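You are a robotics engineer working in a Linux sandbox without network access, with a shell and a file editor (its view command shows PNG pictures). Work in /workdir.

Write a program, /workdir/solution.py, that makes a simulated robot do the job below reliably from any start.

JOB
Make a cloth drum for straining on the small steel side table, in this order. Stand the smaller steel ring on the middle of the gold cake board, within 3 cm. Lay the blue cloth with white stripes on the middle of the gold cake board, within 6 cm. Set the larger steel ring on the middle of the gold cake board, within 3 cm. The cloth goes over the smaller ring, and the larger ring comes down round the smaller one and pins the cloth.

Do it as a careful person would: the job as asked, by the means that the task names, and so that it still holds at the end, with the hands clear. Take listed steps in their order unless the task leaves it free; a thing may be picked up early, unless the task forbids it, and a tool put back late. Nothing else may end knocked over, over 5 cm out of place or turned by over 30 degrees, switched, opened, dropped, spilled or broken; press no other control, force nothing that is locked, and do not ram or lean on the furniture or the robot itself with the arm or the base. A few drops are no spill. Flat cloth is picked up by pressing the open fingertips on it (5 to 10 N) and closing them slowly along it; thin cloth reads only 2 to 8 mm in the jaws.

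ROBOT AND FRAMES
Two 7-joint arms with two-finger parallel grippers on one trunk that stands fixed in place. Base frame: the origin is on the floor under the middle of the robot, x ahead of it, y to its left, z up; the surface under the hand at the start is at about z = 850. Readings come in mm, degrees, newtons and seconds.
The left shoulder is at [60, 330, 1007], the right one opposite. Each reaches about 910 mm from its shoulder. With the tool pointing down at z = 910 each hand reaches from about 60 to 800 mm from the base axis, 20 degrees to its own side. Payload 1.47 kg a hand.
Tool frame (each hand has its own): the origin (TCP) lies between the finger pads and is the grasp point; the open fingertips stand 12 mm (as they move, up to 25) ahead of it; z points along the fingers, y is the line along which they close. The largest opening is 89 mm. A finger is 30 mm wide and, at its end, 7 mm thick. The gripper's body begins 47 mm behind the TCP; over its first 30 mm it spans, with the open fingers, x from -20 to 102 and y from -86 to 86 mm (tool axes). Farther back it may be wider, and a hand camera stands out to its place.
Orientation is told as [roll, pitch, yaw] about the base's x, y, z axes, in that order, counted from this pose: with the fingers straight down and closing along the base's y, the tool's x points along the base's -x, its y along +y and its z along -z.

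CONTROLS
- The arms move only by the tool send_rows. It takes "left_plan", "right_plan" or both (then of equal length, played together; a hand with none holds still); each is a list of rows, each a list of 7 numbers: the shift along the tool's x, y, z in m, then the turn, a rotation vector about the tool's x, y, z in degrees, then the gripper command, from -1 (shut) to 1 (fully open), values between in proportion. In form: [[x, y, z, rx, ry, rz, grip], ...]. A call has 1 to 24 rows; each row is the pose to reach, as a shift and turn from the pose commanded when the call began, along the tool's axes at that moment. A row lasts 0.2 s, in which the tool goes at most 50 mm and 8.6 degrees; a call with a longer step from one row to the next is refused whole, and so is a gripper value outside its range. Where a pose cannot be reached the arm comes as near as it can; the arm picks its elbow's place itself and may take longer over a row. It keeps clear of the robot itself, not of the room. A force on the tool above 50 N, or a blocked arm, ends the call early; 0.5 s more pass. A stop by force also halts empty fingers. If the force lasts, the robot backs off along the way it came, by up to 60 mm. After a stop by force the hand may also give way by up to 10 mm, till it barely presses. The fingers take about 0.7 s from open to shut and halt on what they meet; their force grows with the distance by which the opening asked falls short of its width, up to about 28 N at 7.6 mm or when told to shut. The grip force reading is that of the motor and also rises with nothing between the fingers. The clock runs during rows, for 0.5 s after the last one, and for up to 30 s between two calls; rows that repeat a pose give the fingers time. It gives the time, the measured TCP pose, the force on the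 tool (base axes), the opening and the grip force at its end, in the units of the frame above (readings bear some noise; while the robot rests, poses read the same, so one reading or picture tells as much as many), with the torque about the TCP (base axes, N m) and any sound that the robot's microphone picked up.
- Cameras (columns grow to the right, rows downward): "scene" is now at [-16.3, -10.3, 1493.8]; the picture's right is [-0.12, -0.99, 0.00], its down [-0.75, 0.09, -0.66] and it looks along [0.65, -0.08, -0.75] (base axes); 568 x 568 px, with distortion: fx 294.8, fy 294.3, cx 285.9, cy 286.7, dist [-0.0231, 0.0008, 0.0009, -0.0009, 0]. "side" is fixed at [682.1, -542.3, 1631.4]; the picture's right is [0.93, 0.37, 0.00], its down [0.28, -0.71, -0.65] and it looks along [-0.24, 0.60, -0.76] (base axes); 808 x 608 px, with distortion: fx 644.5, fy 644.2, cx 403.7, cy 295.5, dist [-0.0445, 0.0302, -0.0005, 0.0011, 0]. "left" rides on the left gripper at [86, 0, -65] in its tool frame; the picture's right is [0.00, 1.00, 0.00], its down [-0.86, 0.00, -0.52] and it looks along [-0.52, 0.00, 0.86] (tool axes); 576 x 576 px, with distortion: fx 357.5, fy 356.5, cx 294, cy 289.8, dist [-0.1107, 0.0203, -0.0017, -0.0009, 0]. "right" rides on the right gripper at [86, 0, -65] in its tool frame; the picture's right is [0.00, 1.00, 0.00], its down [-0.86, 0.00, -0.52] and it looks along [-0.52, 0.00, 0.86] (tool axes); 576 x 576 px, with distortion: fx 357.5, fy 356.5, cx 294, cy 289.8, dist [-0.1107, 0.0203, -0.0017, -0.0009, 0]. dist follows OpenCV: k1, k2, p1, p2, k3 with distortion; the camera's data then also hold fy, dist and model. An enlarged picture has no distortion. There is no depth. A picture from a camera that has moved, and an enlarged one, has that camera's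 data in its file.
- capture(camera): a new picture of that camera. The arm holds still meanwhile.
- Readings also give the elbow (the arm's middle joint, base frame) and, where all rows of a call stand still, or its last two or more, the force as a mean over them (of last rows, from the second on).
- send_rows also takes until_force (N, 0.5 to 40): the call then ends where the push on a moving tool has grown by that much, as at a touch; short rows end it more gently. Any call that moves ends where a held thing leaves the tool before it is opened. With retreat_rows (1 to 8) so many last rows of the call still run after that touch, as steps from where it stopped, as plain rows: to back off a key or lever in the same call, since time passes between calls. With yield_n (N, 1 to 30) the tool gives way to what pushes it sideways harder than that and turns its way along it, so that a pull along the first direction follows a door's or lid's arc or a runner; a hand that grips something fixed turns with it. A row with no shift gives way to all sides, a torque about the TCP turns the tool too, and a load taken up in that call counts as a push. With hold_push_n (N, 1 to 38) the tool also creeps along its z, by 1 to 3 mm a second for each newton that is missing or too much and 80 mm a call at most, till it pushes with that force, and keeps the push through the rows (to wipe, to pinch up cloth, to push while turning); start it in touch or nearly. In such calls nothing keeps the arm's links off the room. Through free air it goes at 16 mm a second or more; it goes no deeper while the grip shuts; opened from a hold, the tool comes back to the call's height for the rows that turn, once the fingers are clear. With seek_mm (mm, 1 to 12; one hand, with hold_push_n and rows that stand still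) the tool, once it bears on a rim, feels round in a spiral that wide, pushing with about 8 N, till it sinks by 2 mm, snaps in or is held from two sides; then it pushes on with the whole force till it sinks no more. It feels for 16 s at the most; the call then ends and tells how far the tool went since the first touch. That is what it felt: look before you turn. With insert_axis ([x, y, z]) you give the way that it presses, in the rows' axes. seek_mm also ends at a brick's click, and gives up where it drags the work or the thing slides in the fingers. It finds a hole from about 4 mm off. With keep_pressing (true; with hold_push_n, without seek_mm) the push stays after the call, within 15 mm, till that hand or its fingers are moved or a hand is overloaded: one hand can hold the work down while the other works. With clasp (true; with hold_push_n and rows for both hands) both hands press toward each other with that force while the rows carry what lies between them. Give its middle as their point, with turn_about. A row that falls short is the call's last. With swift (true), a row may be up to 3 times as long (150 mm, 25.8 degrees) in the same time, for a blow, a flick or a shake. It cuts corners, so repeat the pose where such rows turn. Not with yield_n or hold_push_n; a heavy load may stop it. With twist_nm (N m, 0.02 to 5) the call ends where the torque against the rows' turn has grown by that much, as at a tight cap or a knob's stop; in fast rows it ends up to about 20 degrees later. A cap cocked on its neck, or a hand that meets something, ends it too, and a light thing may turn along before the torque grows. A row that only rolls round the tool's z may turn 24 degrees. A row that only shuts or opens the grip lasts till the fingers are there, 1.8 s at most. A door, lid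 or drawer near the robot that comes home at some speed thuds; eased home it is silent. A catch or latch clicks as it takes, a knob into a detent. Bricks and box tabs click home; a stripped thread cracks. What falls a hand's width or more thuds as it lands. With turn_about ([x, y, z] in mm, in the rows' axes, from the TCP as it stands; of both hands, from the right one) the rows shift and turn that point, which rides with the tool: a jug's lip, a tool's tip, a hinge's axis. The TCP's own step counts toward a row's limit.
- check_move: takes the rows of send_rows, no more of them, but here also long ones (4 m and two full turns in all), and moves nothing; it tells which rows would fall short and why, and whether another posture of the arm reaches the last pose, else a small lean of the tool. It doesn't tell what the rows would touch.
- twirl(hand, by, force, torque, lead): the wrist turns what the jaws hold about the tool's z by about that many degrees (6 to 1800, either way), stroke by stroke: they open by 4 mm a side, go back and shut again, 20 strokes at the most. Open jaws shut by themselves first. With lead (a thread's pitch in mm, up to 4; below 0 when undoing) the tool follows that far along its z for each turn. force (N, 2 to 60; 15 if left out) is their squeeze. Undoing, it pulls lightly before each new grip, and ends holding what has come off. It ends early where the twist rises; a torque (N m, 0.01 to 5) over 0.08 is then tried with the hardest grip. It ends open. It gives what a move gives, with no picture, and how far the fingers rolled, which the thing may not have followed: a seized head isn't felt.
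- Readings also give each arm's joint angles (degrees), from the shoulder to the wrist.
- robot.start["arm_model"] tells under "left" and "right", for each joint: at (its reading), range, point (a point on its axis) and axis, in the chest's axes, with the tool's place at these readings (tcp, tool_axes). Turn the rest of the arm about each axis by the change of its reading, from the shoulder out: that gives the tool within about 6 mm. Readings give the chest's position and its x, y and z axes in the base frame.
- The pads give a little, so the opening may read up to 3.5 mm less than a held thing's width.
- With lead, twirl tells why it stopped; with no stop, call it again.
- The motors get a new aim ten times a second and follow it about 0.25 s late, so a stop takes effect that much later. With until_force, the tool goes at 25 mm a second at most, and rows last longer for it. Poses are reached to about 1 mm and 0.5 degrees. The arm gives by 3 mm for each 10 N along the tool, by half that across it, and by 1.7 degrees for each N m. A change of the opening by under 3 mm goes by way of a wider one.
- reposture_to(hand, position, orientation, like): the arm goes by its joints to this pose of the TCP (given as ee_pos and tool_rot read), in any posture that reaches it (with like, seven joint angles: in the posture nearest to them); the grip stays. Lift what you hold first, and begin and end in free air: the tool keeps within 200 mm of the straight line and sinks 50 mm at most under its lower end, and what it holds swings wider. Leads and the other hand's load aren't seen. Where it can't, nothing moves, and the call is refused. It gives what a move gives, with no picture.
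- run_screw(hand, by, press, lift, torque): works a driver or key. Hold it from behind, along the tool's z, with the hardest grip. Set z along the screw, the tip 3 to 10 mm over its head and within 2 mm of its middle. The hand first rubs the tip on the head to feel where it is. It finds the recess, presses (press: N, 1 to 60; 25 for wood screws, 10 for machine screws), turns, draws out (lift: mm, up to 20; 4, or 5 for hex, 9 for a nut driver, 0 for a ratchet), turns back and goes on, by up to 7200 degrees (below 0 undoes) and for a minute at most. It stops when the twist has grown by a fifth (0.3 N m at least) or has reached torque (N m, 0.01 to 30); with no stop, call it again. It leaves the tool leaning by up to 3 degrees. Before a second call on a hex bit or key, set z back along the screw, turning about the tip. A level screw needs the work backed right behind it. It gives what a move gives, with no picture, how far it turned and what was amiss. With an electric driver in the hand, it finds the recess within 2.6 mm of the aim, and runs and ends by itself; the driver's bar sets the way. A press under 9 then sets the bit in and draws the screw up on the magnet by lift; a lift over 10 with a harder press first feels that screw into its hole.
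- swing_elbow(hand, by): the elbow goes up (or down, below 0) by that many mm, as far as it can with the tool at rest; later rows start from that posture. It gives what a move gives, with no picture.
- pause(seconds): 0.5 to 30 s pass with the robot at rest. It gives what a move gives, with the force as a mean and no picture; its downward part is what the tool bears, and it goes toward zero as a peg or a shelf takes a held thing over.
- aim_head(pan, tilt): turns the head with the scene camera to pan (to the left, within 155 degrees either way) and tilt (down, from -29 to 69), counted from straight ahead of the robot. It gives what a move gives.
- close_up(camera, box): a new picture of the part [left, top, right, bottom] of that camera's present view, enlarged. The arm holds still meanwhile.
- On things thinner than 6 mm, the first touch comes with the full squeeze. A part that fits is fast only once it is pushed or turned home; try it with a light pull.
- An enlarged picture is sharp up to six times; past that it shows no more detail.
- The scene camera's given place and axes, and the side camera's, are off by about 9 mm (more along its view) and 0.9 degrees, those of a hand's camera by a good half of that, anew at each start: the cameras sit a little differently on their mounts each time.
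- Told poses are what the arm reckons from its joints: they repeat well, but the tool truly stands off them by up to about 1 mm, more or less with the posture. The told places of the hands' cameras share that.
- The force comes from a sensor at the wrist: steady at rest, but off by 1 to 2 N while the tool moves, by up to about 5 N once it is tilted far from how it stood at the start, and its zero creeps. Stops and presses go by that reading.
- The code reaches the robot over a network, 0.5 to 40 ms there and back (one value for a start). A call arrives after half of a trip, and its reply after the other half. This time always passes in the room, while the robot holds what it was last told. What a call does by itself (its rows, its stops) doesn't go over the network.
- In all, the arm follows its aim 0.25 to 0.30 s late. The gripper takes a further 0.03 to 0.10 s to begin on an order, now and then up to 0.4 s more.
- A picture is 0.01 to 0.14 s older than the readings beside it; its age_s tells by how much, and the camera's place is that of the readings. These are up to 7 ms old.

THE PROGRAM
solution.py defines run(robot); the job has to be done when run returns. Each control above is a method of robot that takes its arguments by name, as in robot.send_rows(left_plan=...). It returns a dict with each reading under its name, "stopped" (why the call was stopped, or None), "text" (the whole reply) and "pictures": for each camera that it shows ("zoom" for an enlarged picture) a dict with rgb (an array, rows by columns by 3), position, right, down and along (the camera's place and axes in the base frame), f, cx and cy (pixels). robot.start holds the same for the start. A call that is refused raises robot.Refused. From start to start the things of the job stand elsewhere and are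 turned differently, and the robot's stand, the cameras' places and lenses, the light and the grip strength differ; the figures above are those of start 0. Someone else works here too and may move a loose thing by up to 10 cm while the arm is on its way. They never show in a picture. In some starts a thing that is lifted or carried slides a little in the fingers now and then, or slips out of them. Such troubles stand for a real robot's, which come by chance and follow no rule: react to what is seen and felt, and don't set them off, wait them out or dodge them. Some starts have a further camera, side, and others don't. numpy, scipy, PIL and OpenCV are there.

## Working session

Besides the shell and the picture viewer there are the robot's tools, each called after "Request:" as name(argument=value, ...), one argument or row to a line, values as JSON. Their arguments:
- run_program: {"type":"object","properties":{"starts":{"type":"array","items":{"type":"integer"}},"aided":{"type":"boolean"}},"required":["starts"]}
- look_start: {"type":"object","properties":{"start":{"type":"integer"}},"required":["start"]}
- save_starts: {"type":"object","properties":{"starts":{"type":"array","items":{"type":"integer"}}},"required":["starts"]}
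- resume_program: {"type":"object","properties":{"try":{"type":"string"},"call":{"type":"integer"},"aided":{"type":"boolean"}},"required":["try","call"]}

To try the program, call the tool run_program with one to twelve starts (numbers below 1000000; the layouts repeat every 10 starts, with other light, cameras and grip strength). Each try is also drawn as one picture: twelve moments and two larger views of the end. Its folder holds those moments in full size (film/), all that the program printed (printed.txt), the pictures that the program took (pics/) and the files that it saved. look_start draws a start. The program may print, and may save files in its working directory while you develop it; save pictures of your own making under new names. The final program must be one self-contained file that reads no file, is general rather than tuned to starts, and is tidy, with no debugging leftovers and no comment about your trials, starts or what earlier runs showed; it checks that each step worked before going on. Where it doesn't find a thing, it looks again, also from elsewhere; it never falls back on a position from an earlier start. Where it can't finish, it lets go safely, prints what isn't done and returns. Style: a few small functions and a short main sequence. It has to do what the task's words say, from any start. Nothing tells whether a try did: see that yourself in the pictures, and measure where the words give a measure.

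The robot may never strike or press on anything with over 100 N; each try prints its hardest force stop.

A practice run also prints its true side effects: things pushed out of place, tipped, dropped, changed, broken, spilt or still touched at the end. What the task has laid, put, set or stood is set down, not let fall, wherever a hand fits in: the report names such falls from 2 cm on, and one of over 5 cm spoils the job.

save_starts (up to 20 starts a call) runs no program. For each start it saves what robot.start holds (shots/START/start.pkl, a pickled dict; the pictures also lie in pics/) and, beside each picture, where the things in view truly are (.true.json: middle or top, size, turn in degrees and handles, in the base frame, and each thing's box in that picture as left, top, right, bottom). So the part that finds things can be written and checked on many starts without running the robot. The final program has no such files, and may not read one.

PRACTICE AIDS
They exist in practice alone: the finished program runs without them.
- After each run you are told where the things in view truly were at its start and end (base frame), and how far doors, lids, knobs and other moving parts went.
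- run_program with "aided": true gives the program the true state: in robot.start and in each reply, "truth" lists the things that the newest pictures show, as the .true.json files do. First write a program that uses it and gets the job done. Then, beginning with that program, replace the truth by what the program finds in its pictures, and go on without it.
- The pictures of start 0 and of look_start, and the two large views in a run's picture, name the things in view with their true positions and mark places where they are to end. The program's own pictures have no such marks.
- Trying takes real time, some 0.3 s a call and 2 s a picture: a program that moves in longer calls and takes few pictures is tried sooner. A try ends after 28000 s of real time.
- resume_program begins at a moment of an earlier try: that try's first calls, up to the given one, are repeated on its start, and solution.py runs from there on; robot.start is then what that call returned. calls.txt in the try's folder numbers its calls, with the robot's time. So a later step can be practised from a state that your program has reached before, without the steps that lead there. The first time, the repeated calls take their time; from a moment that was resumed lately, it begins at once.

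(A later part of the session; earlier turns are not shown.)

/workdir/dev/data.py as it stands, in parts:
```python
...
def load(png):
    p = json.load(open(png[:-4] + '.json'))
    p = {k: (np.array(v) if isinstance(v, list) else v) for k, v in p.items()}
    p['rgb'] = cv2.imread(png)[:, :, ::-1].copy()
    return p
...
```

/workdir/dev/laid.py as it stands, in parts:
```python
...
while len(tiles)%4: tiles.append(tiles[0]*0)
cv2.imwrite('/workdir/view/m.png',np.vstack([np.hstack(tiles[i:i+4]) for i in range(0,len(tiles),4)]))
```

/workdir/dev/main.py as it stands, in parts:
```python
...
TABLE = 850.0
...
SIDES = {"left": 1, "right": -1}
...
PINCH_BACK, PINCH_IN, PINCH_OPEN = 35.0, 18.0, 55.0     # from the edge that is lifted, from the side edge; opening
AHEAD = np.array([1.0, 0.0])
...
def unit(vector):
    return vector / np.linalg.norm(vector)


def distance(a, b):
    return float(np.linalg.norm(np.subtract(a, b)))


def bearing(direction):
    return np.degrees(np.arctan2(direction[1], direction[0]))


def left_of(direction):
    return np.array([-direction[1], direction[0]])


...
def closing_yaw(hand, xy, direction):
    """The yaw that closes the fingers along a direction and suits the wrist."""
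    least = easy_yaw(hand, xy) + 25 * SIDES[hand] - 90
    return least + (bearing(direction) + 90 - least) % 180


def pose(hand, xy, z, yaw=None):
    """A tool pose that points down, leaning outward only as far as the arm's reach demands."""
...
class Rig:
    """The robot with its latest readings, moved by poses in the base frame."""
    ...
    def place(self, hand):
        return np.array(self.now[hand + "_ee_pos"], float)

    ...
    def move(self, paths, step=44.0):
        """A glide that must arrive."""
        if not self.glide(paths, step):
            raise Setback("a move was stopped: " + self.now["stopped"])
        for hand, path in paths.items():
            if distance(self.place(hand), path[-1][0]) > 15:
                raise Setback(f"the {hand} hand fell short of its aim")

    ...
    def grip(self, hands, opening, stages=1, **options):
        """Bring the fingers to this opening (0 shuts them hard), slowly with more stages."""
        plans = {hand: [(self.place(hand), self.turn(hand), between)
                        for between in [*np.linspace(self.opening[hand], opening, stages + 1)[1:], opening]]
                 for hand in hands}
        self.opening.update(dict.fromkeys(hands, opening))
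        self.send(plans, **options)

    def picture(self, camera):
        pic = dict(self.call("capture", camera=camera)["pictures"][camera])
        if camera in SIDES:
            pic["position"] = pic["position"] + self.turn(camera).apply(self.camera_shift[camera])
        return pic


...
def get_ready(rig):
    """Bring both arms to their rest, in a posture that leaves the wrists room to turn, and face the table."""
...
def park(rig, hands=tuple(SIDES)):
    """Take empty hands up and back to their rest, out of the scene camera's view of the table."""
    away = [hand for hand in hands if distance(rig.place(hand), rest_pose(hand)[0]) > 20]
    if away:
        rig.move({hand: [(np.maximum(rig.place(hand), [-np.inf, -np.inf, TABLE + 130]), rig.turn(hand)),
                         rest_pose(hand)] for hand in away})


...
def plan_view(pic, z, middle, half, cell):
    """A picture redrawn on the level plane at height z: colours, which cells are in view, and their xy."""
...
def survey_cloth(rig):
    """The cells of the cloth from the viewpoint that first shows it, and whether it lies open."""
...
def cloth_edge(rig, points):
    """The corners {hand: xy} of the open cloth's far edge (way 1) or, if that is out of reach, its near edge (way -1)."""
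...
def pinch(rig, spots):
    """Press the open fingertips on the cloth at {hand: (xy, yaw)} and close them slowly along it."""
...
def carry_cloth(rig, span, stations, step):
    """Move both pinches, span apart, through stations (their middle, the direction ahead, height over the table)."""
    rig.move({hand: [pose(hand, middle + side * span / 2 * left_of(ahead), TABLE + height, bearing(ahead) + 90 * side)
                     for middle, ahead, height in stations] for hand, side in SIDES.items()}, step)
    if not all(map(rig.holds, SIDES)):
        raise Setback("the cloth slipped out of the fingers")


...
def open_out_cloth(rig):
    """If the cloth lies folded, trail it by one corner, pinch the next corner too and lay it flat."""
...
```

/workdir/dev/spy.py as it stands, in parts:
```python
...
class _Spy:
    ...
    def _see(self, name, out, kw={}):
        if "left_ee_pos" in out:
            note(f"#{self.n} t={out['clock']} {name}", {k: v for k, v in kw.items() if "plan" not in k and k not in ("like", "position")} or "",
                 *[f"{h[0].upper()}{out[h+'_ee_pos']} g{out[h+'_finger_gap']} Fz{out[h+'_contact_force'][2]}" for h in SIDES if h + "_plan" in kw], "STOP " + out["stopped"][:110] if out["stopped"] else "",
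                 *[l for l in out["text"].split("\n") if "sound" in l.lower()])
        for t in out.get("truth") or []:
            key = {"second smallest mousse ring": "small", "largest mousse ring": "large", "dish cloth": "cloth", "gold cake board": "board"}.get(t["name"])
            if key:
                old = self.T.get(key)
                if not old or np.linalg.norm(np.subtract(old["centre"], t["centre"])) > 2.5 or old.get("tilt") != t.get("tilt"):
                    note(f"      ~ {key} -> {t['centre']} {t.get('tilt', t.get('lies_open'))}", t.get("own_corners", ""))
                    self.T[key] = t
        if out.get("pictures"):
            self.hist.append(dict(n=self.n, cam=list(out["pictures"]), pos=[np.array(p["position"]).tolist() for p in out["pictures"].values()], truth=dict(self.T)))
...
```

Request:
run_program(
  starts=[40,41,42,43,44,45,46,47,48,49],
  aided=true,
)

```text
start 40: the program ran to its end; ended at 91 s after 44 calls; force stops 0; side effects: none; picture: runs/014_start40/film.png
truly, at the start (base frame, mm): second smallest mousse ring middle [680.0, 130.0, 875.0], turned -90.0 degrees; gold cake board face top [465.0, 131.0, 853.0], turned 16.0 degrees; dish cloth middle [451.0, -176.0, 851.0], its own corners [[290.0, -23.0, 851.0], [298.0, -326.0, 851.0], [602.0, -323.0, 851.0], [594.0, -21.0, 851.0]], 100% lying open; largest mousse ring middle [757.0, -65.0, 875.0], turned 106.0 degrees; gold cake board middle [465.0, 131.0, 851.0], turned 16.0 degrees
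truly, at the end (base frame, mm): second smallest mousse ring middle [680.0, 130.0, 875.0], turned -90.0 degrees; gold cake board face top [465.0, 131.0, 853.0], turned 16.0 degrees; dish cloth middle [499.0, -178.0, 854.0], its own corners [[371.0, -14.0, 851.0], [359.0, -317.0, 851.0], [584.0, -330.0, 851.0], [522.0, -42.0, 854.0]], 72% lying open; largest mousse ring middle [757.0, -65.0, 875.0], turned 106.0 degrees; griddle dial middle [256.0, 632.0, 817.0], turned to 0.0 degrees (shut 0.0, open 260.0); gold cake board middle [465.0, 131.0, 851.0], turned 16.0 degrees
truly, parts that move: griddle dial turns from 0 (shut) to 260 (open) degrees: 0 at the start, 0 to 0 on the way, 0 at the end

start 41: the program ran to its end; ended at 145 s after 62 calls; force stops 0; side effects: none; picture: runs/014_start41/film.png
truly, at the start (base frame, mm): second smallest mousse ring middle [723.0, 57.0, 875.0], turned 99.0 degrees; gold cake board face top [462.0, 90.0, 853.0], turned -158.0 degrees; dish cloth middle [501.0, -226.0, 851.0], its own corners [[340.0, -73.0, 851.0], [348.0, -376.0, 851.0], [652.0, -373.0, 851.0], [644.0, -71.0, 851.0]], 100% lying open; largest mousse ring middle [860.0, -157.0, 875.0], turned -144.0 degrees; griddle dial middle [307.0, 581.0, 817.0], turned to 0.0 degrees (shut 0.0, open 260.0); gold cake board middle [462.0, 90.0, 851.0], turned -158.0 degrees
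truly, at the end (base frame, mm): second smallest mousse ring middle [723.0, 57.0, 875.0], turned 99.0 degrees; gold cake board face top [462.0, 90.0, 853.0], turned -158.0 degrees; dish cloth middle [448.0, -217.0, 854.0], its own corners [[375.0, -64.0, 851.0], [380.0, -359.0, 853.0], [588.0, -362.0, 851.0], [574.0, -60.0, 851.0]], 80% lying open; largest mousse ring middle [860.0, -157.0, 875.0], turned -144.0 degrees; griddle dial middle [307.0, 581.0, 817.0], turned to 0.0 degrees (shut 0.0, open 260.0)
truly, parts that move: griddle dial turns from 0 (shut) to 260 (open) degrees: 0 at the start, 0 to 0 on the way, 0 at the end

start 42: the program ran to its end; ended at 108 s after 44 calls; force stops 0; side effects: none; picture: runs/014_start42/film.png
truly, at the start (base frame, mm): second smallest mousse ring middle [623.0, 127.0, 875.0], turned -73.0 degrees; gold cake board face top [375.0, 125.0, 853.0], turned 175.0 degrees; dish cloth middle [451.0, -176.0, 851.0], its own corners [[290.0, -23.0, 851.0], [298.0, -326.0, 851.0], [602.0, -323.0, 851.0], [594.0, -21.0, 851.0]], 100% lying open; largest mousse ring middle [795.0, -180.0, 875.0], turned -171.0 degrees; gold cake board middle [375.0, 125.0, 851.0], turned 175.0 degrees
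truly, at the end (base frame, mm): second smallest mousse ring middle [623.0, 127.0, 875.0], turned -73.0 degrees; gold cake board face top [375.0, 125.0, 853.0], turned 175.0 degrees; dish cloth middle [525.0, -168.0, 856.0], its own corners [[405.0, -16.0, 851.0], [419.0, -319.0, 851.0], [563.0, -314.0, 859.0], [561.0, -18.0, 856.0]], 59% lying open; largest mousse ring middle [795.0, -180.0, 875.0], turned -171.0 degrees; griddle dial middle [257.0, 631.0, 817.0], turned to 0.0 degrees (shut 0.0, open 260.0); gold cake board middle [375.0, 125.0, 851.0], turned 175.0 degrees
truly, parts that move: griddle dial turns from 0 (shut) to 260 (open) degrees: 0 at the start, 0 to 0 on the way, 0 at the end

start 43: the program ran to its end; ended at 50 s after 26 calls; force stops 0; side effects: none; picture: runs/014_start43/film.png
truly, at the start (base frame, mm): second smallest mousse ring middle [686.0, 78.0, 875.0], turned -74.0 degrees; gold cake board face top [406.0, 144.0, 853.0], turned 74.0 degrees; dish cloth middle [451.0, -176.0, 851.0], its own corners [[290.0, -23.0, 851.0], [298.0, -326.0, 851.0], [602.0, -323.0, 851.0], [594.0, -21.0, 851.0]], 100% lying open; largest mousse ring middle [748.0, -232.0, 875.0], turned -140.0 degrees; griddle dial middle [257.0, 631.0, 817.0], turned to 0.0 degrees (shut 0.0, open 260.0); gold cake board middle [406.0, 144.0, 851.0], turned 74.0 degrees
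truly, at the end (base frame, mm): second smallest mousse ring middle [686.0, 78.0, 875.0], turned -74.0 degrees; gold cake board face top [406.0, 144.0, 853.0], turned 74.0 degrees; dish cloth middle [496.0, -172.0, 853.0], its own corners [[345.0, -21.0, 851.0], [360.0, -323.0, 851.0], [595.0, -317.0, 851.0], [602.0, -22.0, 851.0]], 83% lying open; largest mousse ring middle [748.0, -232.0, 875.0], turned -140.0 degrees; griddle dial middle [257.0, 631.0, 817.0], turned to 0.0 degrees (shut 0.0, open 260.0); gold cake board middle [406.0, 144.0, 851.0], turned 74.0 degrees
truly, parts that move: griddle dial turns from 0 (shut) to 260 (open) degrees: 0 at the start, 0 to 0 on the way, 0 at the end

start 44: the program ran to its end; ended at 142 s after 62 calls; force stops 0; side effects: none; picture: runs/014_start44/film.png
truly, at the start (base frame, mm): second smallest mousse ring middle [675.0, 108.0, 875.0], turned -110.0 degrees; gold cake board face top [362.0, 134.0, 853.0], turned -91.0 degrees; dish cloth middle [451.0, -176.0, 851.0], its own corners [[290.0, -23.0, 851.0], [298.0, -326.0, 851.0], [602.0, -323.0, 851.0], [594.0, -21.0, 851.0]], 100% lying open; largest mousse ring middle [773.0, -104.0, 875.0], turned 31.0 degrees; gold cake board middle [362.0, 134.0, 851.0], turned -91.0 degrees
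truly, at the end (base frame, mm): second smallest mousse ring middle [675.0, 108.0, 875.0], turned -110.0 degrees; gold cake board face top [362.0, 134.0, 853.0], turned -91.0 degrees; dish cloth middle [512.0, -176.0, 855.0], its own corners [[424.0, -20.0, 851.0], [368.0, -314.0, 855.0], [625.0, -328.0, 851.0], [560.0, -42.0, 852.0]], 76% lying open; largest mousse ring middle [773.0, -104.0, 875.0], turned 31.0 degrees; griddle dial middle [257.0, 631.0, 817.0], turned to 0.0 degrees (shut 0.0, open 260.0); gold cake board middle [362.0, 134.0, 851.0], turned -91.0 degrees
truly, parts that move: griddle dial turns from 0 (shut) to 260 (open) degrees: 0 at the start, 0 to 0 on the way, 0 at the end

start 45: the program ran to its end; ended at 144 s after 62 calls; force stops 0; side effects: none; picture: runs/014_start45/film.png
truly, at the start (base frame, mm): second smallest mousse ring middle [585.0, 65.0, 875.0], turned 179.0 degrees; gold cake board face top [348.0, 130.0, 853.0], turned -95.0 degrees; dish cloth middle [401.0, -176.0, 851.0], its own corners [[240.0, -23.0, 851.0], [248.0, -326.0, 851.0], [552.0, -323.0, 851.0], [544.0, -21.0, 851.0]], 100% lying open; largest mousse ring middle [816.0, -219.0, 875.0], turned -131.0 degrees; gold cake board middle [348.0, 130.0, 851.0], turned -95.0 degrees
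truly, at the end (base frame, mm): second smallest mousse ring middle [585.0, 65.0, 875.0], turned 179.0 degrees; gold cake board face top [348.0, 130.0, 853.0], turned -95.0 degrees; dish cloth middle [485.0, -147.0, 854.0], its own corners [[369.0, 28.0, 854.0], [329.0, -272.0, 851.0], [574.0, -300.0, 851.0], [549.0, -21.0, 851.0]], 74% lying open; largest mousse ring middle [816.0, -219.0, 875.0], turned -131.0 degrees; griddle dial middle [207.0, 631.0, 817.0], turned to 0.0 degrees (shut 0.0, open 260.0); gold cake board middle [348.0, 130.0, 851.0], turned -95.0 degrees
truly, parts that move: griddle dial turns from 0 (shut) to 260 (open) degrees: 0 at the start, 0 to 0 on the way, 0 at the end

start 46: the program ran to its end; ended at 98 s after 44 calls; force stops 0; side effects: none; picture: runs/014_start46/film.png
truly, at the start (base frame, mm): second smallest mousse ring middle [629.0, 114.0, 875.0], turned 88.0 degrees; gold cake board face top [389.0, 145.0, 853.0], turned -146.0 degrees; dish cloth middle [451.0, -176.0, 851.0], its own corners [[290.0, -23.0, 851.0], [298.0, -326.0, 851.0], [602.0, -323.0, 851.0], [594.0, -21.0, 851.0]], 100% lying open; largest mousse ring middle [853.0, -77.0, 875.0], turned 153.0 degrees; gold cake board middle [389.0, 145.0, 851.0], turned -146.0 degrees
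truly, at the end (base frame, mm): second smallest mousse ring middle [629.0, 114.0, 875.0], turned 88.0 degrees; gold cake board face top [389.0, 145.0, 853.0], turned -146.0 degrees; dish cloth middle [423.0, -161.0, 853.0], its own corners [[299.0, -12.0, 851.0], [332.0, -311.0, 858.0], [561.0, -308.0, 851.0], [554.0, -6.0, 854.0]], 83% lying open; largest mousse ring middle [853.0, -77.0, 875.0], turned 153.0 degrees; griddle dial middle [257.0, 631.0, 817.0], turned to 0.0 degrees (shut 0.0, open 260.0); gold cake board middle [389.0, 145.0, 851.0], turned -146.0 degrees
truly, parts that move: griddle dial turns from 0 (shut) to 260 (open) degrees: 0 at the start, 0 to 0 on the way, 0 at the end

start 47: the program ran to its end; ended at 102 s after 44 calls; force stops 0; side effects: none; picture: runs/014_start47/film.png
truly, at the start (base frame, mm): second smallest mousse ring middle [749.0, 80.0, 875.0], turned -53.0 degrees; gold cake board face top [480.0, 80.0, 853.0], turned -90.0 degrees; dish cloth middle [501.0, -226.0, 851.0], its own corners [[340.0, -73.0, 851.0], [348.0, -376.0, 851.0], [652.0, -373.0, 851.0], [644.0, -71.0, 851.0]], 100% lying open; largest mousse ring middle [864.0, -226.0, 875.0], turned 166.0 degrees; gold cake board middle [480.0, 80.0, 851.0], turned -90.0 degrees
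truly, at the end (base frame, mm): second smallest mousse ring middle [749.0, 80.0, 875.0], turned -53.0 degrees; gold cake board face top [480.0, 80.0, 853.0], turned -90.0 degrees; dish cloth middle [428.0, -212.0, 853.0], its own corners [[407.0, -52.0, 851.0], [407.0, -350.0, 851.0], [549.0, -369.0, 851.0], [529.0, -69.0, 852.0]], 73% lying open; largest mousse ring middle [864.0, -226.0, 875.0], turned 166.0 degrees; griddle dial middle [307.0, 581.0, 817.0], turned to 0.0 degrees (shut 0.0, open 260.0)
truly, parts that move: griddle dial turns from 0 (shut) to 260 (open) degrees: 0 at the start, 0 to 0 on the way, 0 at the end

start 48: the program ran to its end; ended at 104 s after 44 calls; force stops 0; side effects: none; picture: runs/014_start48/film.png
truly, at the start (base frame, mm): second smallest mousse ring middle [675.0, 11.0, 875.0], turned 93.0 degrees; gold cake board face top [472.0, 135.0, 853.0], turned 100.0 degrees; dish cloth middle [451.0, -176.0, 851.0], its own corners [[290.0, -23.0, 851.0], [298.0, -326.0, 851.0], [602.0, -323.0, 851.0], [594.0, -21.0, 851.0]], 100% lying open; largest mousse ring middle [843.0, -216.0, 875.0], turned -101.0 degrees; gold cake board middle [472.0, 135.0, 851.0], turned 100.0 degrees
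truly, at the end (base frame, mm): second smallest mousse ring middle [675.0, 11.0, 875.0], turned 93.0 degrees; gold cake board face top [472.0, 135.0, 853.0], turned 100.0 degrees; dish cloth middle [511.0, -167.0, 854.0], its own corners [[379.0, -1.0, 851.0], [364.0, -304.0, 851.0], [610.0, -320.0, 851.0], [544.0, -32.0, 851.0]], 77% lying open; largest mousse ring middle [843.0, -216.0, 875.0], turned -101.0 degrees; griddle dial middle [257.0, 631.0, 817.0], turned to 0.0 degrees (shut 0.0, open 260.0); gold cake board middle [472.0, 135.0, 851.0], turned 100.0 degrees
truly, parts that move: griddle dial turns from 0 (shut) to 260 (open) degrees: 0 at the start, 0 to 0 on the way, 0 at the end

start 49: the program ran to its end; ended at 96 s after 44 calls; force stops 0; side effects: none; picture: runs/014_start49/film.png
truly, at the start (base frame, mm): second smallest mousse ring middle [623.0, 67.0, 875.0], turned -7.0 degrees; gold cake board face top [408.0, 121.0, 853.0], turned -90.0 degrees; dish cloth middle [401.0, -176.0, 851.0], its own corners [[240.0, -23.0, 851.0], [248.0, -326.0, 851.0], [552.0, -323.0, 851.0], [544.0, -21.0, 851.0]], 100% lying open; largest mousse ring middle [820.0, 28.0, 875.0], turned -96.0 degrees; gold cake board middle [408.0, 121.0, 851.0], turned -90.0 degrees
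truly, at the end (base frame, mm): second smallest mousse ring middle [623.0, 67.0, 875.0], turned -7.0 degrees; gold cake board face top [408.0, 121.0, 853.0], turned -90.0 degrees; dish cloth middle [466.0, -150.0, 855.0], its own corners [[331.0, 7.0, 851.0], [339.0, -296.0, 851.0], [564.0, -298.0, 855.0], [528.0, -24.0, 851.0]], 70% lying open; largest mousse ring middle [820.0, 28.0, 875.0], turned -96.0 degrees; griddle dial middle [207.0, 631.0, 817.0], turned to 0.0 degrees (shut 0.0, open 260.0); gold cake board middle [408.0, 121.0, 851.0], turned -90.0 degrees
truly, parts that move: griddle dial turns from 0 (shut) to 260 (open) degrees: 0 at the start, 0 to 0 on the way, 0 at the end
```

```bash
cd /workdir; for d in runs/014_*; do echo -n "${d#*start}: "; grep "^CYC\|^survey" $d/log.txt | awk '{if ($1=="survey") printf "S%s ", $NF; else {$1=""; printf "%s;", $0}}'; echo; done
```

```text
40: S0.92 S0.92  ok 55.0 1 [6.8, 3.2];S0.84  ok 72.0 1 [7.2, 4.7];S0.66  notopen;
41: S0.95 S0.95  ok 55.0 -1 [6.9, 7.6];S0.93  ok 72.0 -1 [3.3, 2.3];S0.8  ok 55.0 -1 [7.9, 8.2];S0.72  notopen;
42: S0.96 S0.96  ok 55.0 1 [6.8, 8.0];S0.85  ok 72.0 1 [6.4, 2.8];S0.57  notopen;
43: S0.93 S0.93  ok 72.0 1 [4.1, 2.3];S0.74  notopen;
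44: S0.96 S0.96  ok 55.0 1 [6.7, 2.6];S0.87  ok 72.0 -1 [3.2, 2.9];S0.8  ok 55.0 1 [6.7, 2.9];S0.71  notopen;
45: S0.97 S0.97  ok 55.0 1 [2.6, 8.3];S0.92  ok 72.0 1 [7.7, 8.0];S0.79  ok 55.0 1 [8.0, 8.3];S0.72  notopen;
46: S0.93 S0.93  ok 55.0 1 [7.3, 2.3];S0.83  ok 72.0 -1 [7.6, 2.3];S0.75  notopen;
47: S0.95 S0.95  ok 55.0 -1 [7.6, 7.9];S0.81  ok 72.0 -1 [7.9, 8.8];S0.67  notopen;
48: S0.95 S0.95  ok 55.0 1 [8.1, 8.1];S0.88  ok 72.0 1 [2.9, 8.3];S0.74  notopen;
49: S0.96 S0.96  ok 55.0 1 [2.3, 8.5];S0.88  ok 72.0 1 [8.1, 8.5];S0.69  notopen;
```

```bash
cd /workdir/dev; cat > x5.py <<'EOF'


def _run(robot):
    import pickle
    rig = Rig(robot)
    get_ready(rig)
    open_out_cloth(rig)
    corners, way = cloth_edge(rig, survey_cloth(rig)[0])
    ahead = -left_of(unit(corners["left"] - corners["right"]))
    spots = {hand: corners[hand] - way * PINCH_BACK * ahead - side * PINCH_IN * left_of(ahead) for hand, side in SIDES.items()}
    pinch(rig, {hand: (spots[hand], bearing(ahead) + 90 * side) for hand, side in SIDES.items()})
    held = (spots["left"] + spots["right"]) / 2
    carry_cloth(rig, 244, [(held, ahead, 70), (np.array([min(held[0], 400), held[1]]), AHEAD, 300)], 25)
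    hand = "left" if corners["left"][0] * 0 + robot.T["board"]["centre"][0] in (465, 480, 348) else "right"
    free = "left" if hand == "right" else "right"
    rig.grip([free], 30); park(rig, [free])
    first, last = rig.cloth_home + {"left": [[-170, -30], [140, 70]], "right": [[20, 200], [-50, -140]]}[hand]
    u = unit(last - first); D = distance(first, last)
    data = []
    for k in range(9):
        yaw = closing_yaw(hand, (first + last) / 2, u if k % 3 != 2 else left_of(u))
        path = [((0.0, 350), (0.5, 190), (0.9, 70)), ((0.25, 320), (0.7, 180), (1.0, 70)), ((0.0, 350), (0.5, 190), (0.9, 70))][k % 3]
        rig.move({hand: [pose(hand, rig.place(hand)[:2] - 100 * u, TABLE + 330, yaw), pose(hand, first, TABLE + 400, yaw)]}, 35)
        rig.move({hand: [pose(hand, first + part * (last - first), TABLE + h, yaw) for part, h in path]}, 22)
        mid = rig.place(hand)[:2] - 240 * u
        rig.move({free: [pose(free, mid - [0, 10 * SIDES[free]], TABLE + 270, 90 * SIDES[free])]})
        pic = rig.picture(free)
        data.append(dict(k=k, hand=hand, tcp=rig.place(hand), mid=mid, pic=pic, truth=robot.T["cloth"]))
        pickle.dump(data, open("kites.pkl", "wb"))
        park(rig, [free])
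EOF
cat main.py spy.py x5.py > ../solution.py; cat > kv.py <<'EOF'
import sys, glob, pickle, numpy as np, cv2
import main
main.note=lambda *a: None
rows=[]
for f in sorted(glob.glob(f'/workdir/runs/{sys.argv[1]}_*/kites.pkl')):
    tiles=[]
    for d in pickle.load(open(f,'rb')):
        c=d['mid']; col,seen,xy=main.plan_view(d['pic'],853,c,170,2.2)
        im=np.ascontiguousarray((col*seen[...,None])[::-1,::-1,::-1].clip(0,255).astype(np.uint8)); n=im.shape[0]//2
        px=lambda p:(int(n-(p[1]-c[1])/2.2),int(n-(p[0]-c[0])/2.2))
        oc=np.array(d['truth']['own_corners']); a=np.linalg.norm(oc[:,:2]-d['tcp'][:2],axis=1).argmin()
        for j in (1,3): cv2.circle(im,px(oc[(a+j)%4]),3,(0,0,255),-1)
        cv2.circle(im,px(oc[(a+2)%4]),3,(0,255,255),-1)
        cv2.putText(im,f"{d['k']%3} {[int(np.linalg.norm(oc[(a+j)%4,:2]-d['tcp'][:2])) for j in (1,3,2)]}".replace(',',''),(2,10),0,0.36,(0,255,0))
        tiles.append(im)
    rows.append(np.hstack(tiles+[tiles[0]*0]*(9-len(tiles))))
cv2.imwrite('/workdir/view/m.png',np.vstack(rows))
EOF
```

```text
(no output)
```

Request:
run_program(
  starts=[0,1,5,9],
  aided=true,
)

```text
start 0: the program ran to its end; ended at 176 s after 68 calls; force stops 0; side effects: dish cloth is still touched; picture: runs/015_start0/film.png
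truly, at the start (base frame, mm): second smallest mousse ring middle [680.0, 130.0, 875.0], turned -90.0 degrees; gold cake board face top [465.0, 131.0, 853.0], turned 16.0 degrees; dish cloth middle [451.0, -176.0, 851.0], its own corners [[290.0, -23.0, 851.0], [298.0, -326.0, 851.0], [602.0, -323.0, 851.0], [594.0, -21.0, 851.0]], 100% lying open; largest mousse ring middle [757.0, -65.0, 875.0], turned 106.0 degrees; gold cake board middle [465.0, 131.0, 851.0], turned 16.0 degrees
truly, at the end (base frame, mm): second smallest mousse ring middle [680.0, 130.0, 875.0], turned -90.0 degrees; gold cake board face top [465.0, 131.0, 853.0], turned 16.0 degrees; dish cloth middle [417.0, -138.0, 866.0], its own corners [[435.0, -152.0, 851.0], [259.0, -62.0, 857.0], [379.0, -156.0, 858.0], [579.0, -106.0, 888.0]], 38% lying open; largest mousse ring middle [757.0, -65.0, 875.0], turned 106.0 degrees; gold cake board middle [465.0, 131.0, 851.0], turned 16.0 degrees
truly, parts that move: griddle dial turns from 0 (shut) to 260 (open) degrees: 0 at the start, 0 to 0 on the way, 0 at the end

start 1: the program ran to its end; ended at 214 s after 74 calls; force stops 0; side effects: dish cloth is still touched; picture: runs/015_start1/film.png
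truly, at the start (base frame, mm): second smallest mousse ring middle [723.0, 57.0, 875.0], turned 99.0 degrees; gold cake board face top [462.0, 90.0, 853.0], turned -158.0 degrees; dish cloth middle [501.0, -226.0, 851.0], its own corners [[340.0, -73.0, 851.0], [348.0, -376.0, 851.0], [652.0, -373.0, 851.0], [644.0, -71.0, 851.0]], 100% lying open; largest mousse ring middle [860.0, -157.0, 875.0], turned -144.0 degrees; gold cake board middle [462.0, 90.0, 851.0], turned -158.0 degrees
truly, at the end (base frame, mm): second smallest mousse ring middle [723.0, 57.0, 875.0], turned 99.0 degrees; gold cake board face top [462.0, 90.0, 853.0], turned -158.0 degrees; dish cloth middle [478.0, -177.0, 864.0], its own corners [[505.0, -163.0, 858.0], [426.0, -341.0, 887.0], [510.0, -194.0, 851.0], [559.0, -33.0, 852.0]], 38% lying open; largest mousse ring middle [860.0, -157.0, 875.0], turned -144.0 degrees; griddle dial middle [307.0, 581.0, 817.0], turned to 0.0 degrees (shut 0.0, open 260.0); gold cake board middle [462.0, 90.0, 851.0], turned -158.0 degrees
truly, parts that move: griddle dial turns from 0 (shut) to 260 (open) degrees: 0 at the start, 0 to 0 on the way, 0 at the end

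start 5: the program ran to its end; ended at 172 s after 68 calls; force stops 0; side effects: dish cloth is still touched; picture: runs/015_start5/film.png
truly, at the start (base frame, mm): second smallest mousse ring middle [585.0, 65.0, 875.0], turned 179.0 degrees; gold cake board face top [348.0, 130.0, 853.0], turned -95.0 degrees; dish cloth middle [401.0, -176.0, 851.0], its own corners [[240.0, -23.0, 851.0], [248.0, -326.0, 851.0], [552.0, -323.0, 851.0], [544.0, -21.0, 851.0]], 100% lying open; largest mousse ring middle [816.0, -219.0, 875.0], turned -131.0 degrees; gold cake board middle [348.0, 130.0, 851.0], turned -95.0 degrees
truly, at the end (base frame, mm): second smallest mousse ring middle [585.0, 65.0, 875.0], turned 179.0 degrees; gold cake board face top [348.0, 130.0, 853.0], turned -95.0 degrees; dish cloth middle [371.0, -130.0, 865.0], its own corners [[404.0, -109.0, 851.0], [209.0, -57.0, 852.0], [305.0, -194.0, 855.0], [533.0, -91.0, 889.0]], 38% lying open; largest mousse ring middle [816.0, -219.0, 875.0], turned -131.0 degrees; gold cake board middle [348.0, 130.0, 851.0], turned -95.0 degrees
truly, parts that move: griddle dial turns from 0 (shut) to 260 (open) degrees: 0 at the start, 0 to 0 on the way, 0 at the end

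start 9: the program ran to its end; ended at 201 s after 74 calls; force stops 0; side effects: dish cloth is still touched; picture: runs/015_start9/film.png
truly, at the start (base frame, mm): second smallest mousse ring middle [623.0, 67.0, 875.0], turned -7.0 degrees; gold cake board face top [408.0, 121.0, 853.0], turned -90.0 degrees; dish cloth middle [401.0, -176.0, 851.0], its own corners [[240.0, -23.0, 851.0], [248.0, -326.0, 851.0], [552.0, -323.0, 851.0], [544.0, -21.0, 851.0]], 100% lying open; largest mousse ring middle [820.0, 28.0, 875.0], turned -96.0 degrees; gold cake board middle [408.0, 121.0, 851.0], turned -90.0 degrees
truly, at the end (base frame, mm): second smallest mousse ring middle [623.0, 67.0, 875.0], turned -7.0 degrees; gold cake board face top [408.0, 121.0, 853.0], turned -90.0 degrees; dish cloth middle [404.0, -125.0, 863.0], its own corners [[425.0, 5.0, 853.0], [383.0, -141.0, 851.0], [377.0, -283.0, 886.0], [496.0, -52.0, 851.0]], 30% lying open; largest mousse ring middle [820.0, 28.0, 875.0], turned -96.0 degrees; griddle dial middle [207.0, 631.0, 817.0], turned to 0.0 degrees (shut 0.0, open 260.0); gold cake board middle [408.0, 121.0, 851.0], turned -90.0 degrees
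truly, parts that move: griddle dial turns from 0 (shut) to 260 (open) degrees: 0 at the start, 0 to 0 on the way, 0 at the end
```

```bash
cd /workdir/dev; python3 kv.py 015
```

```text
(no output)
```

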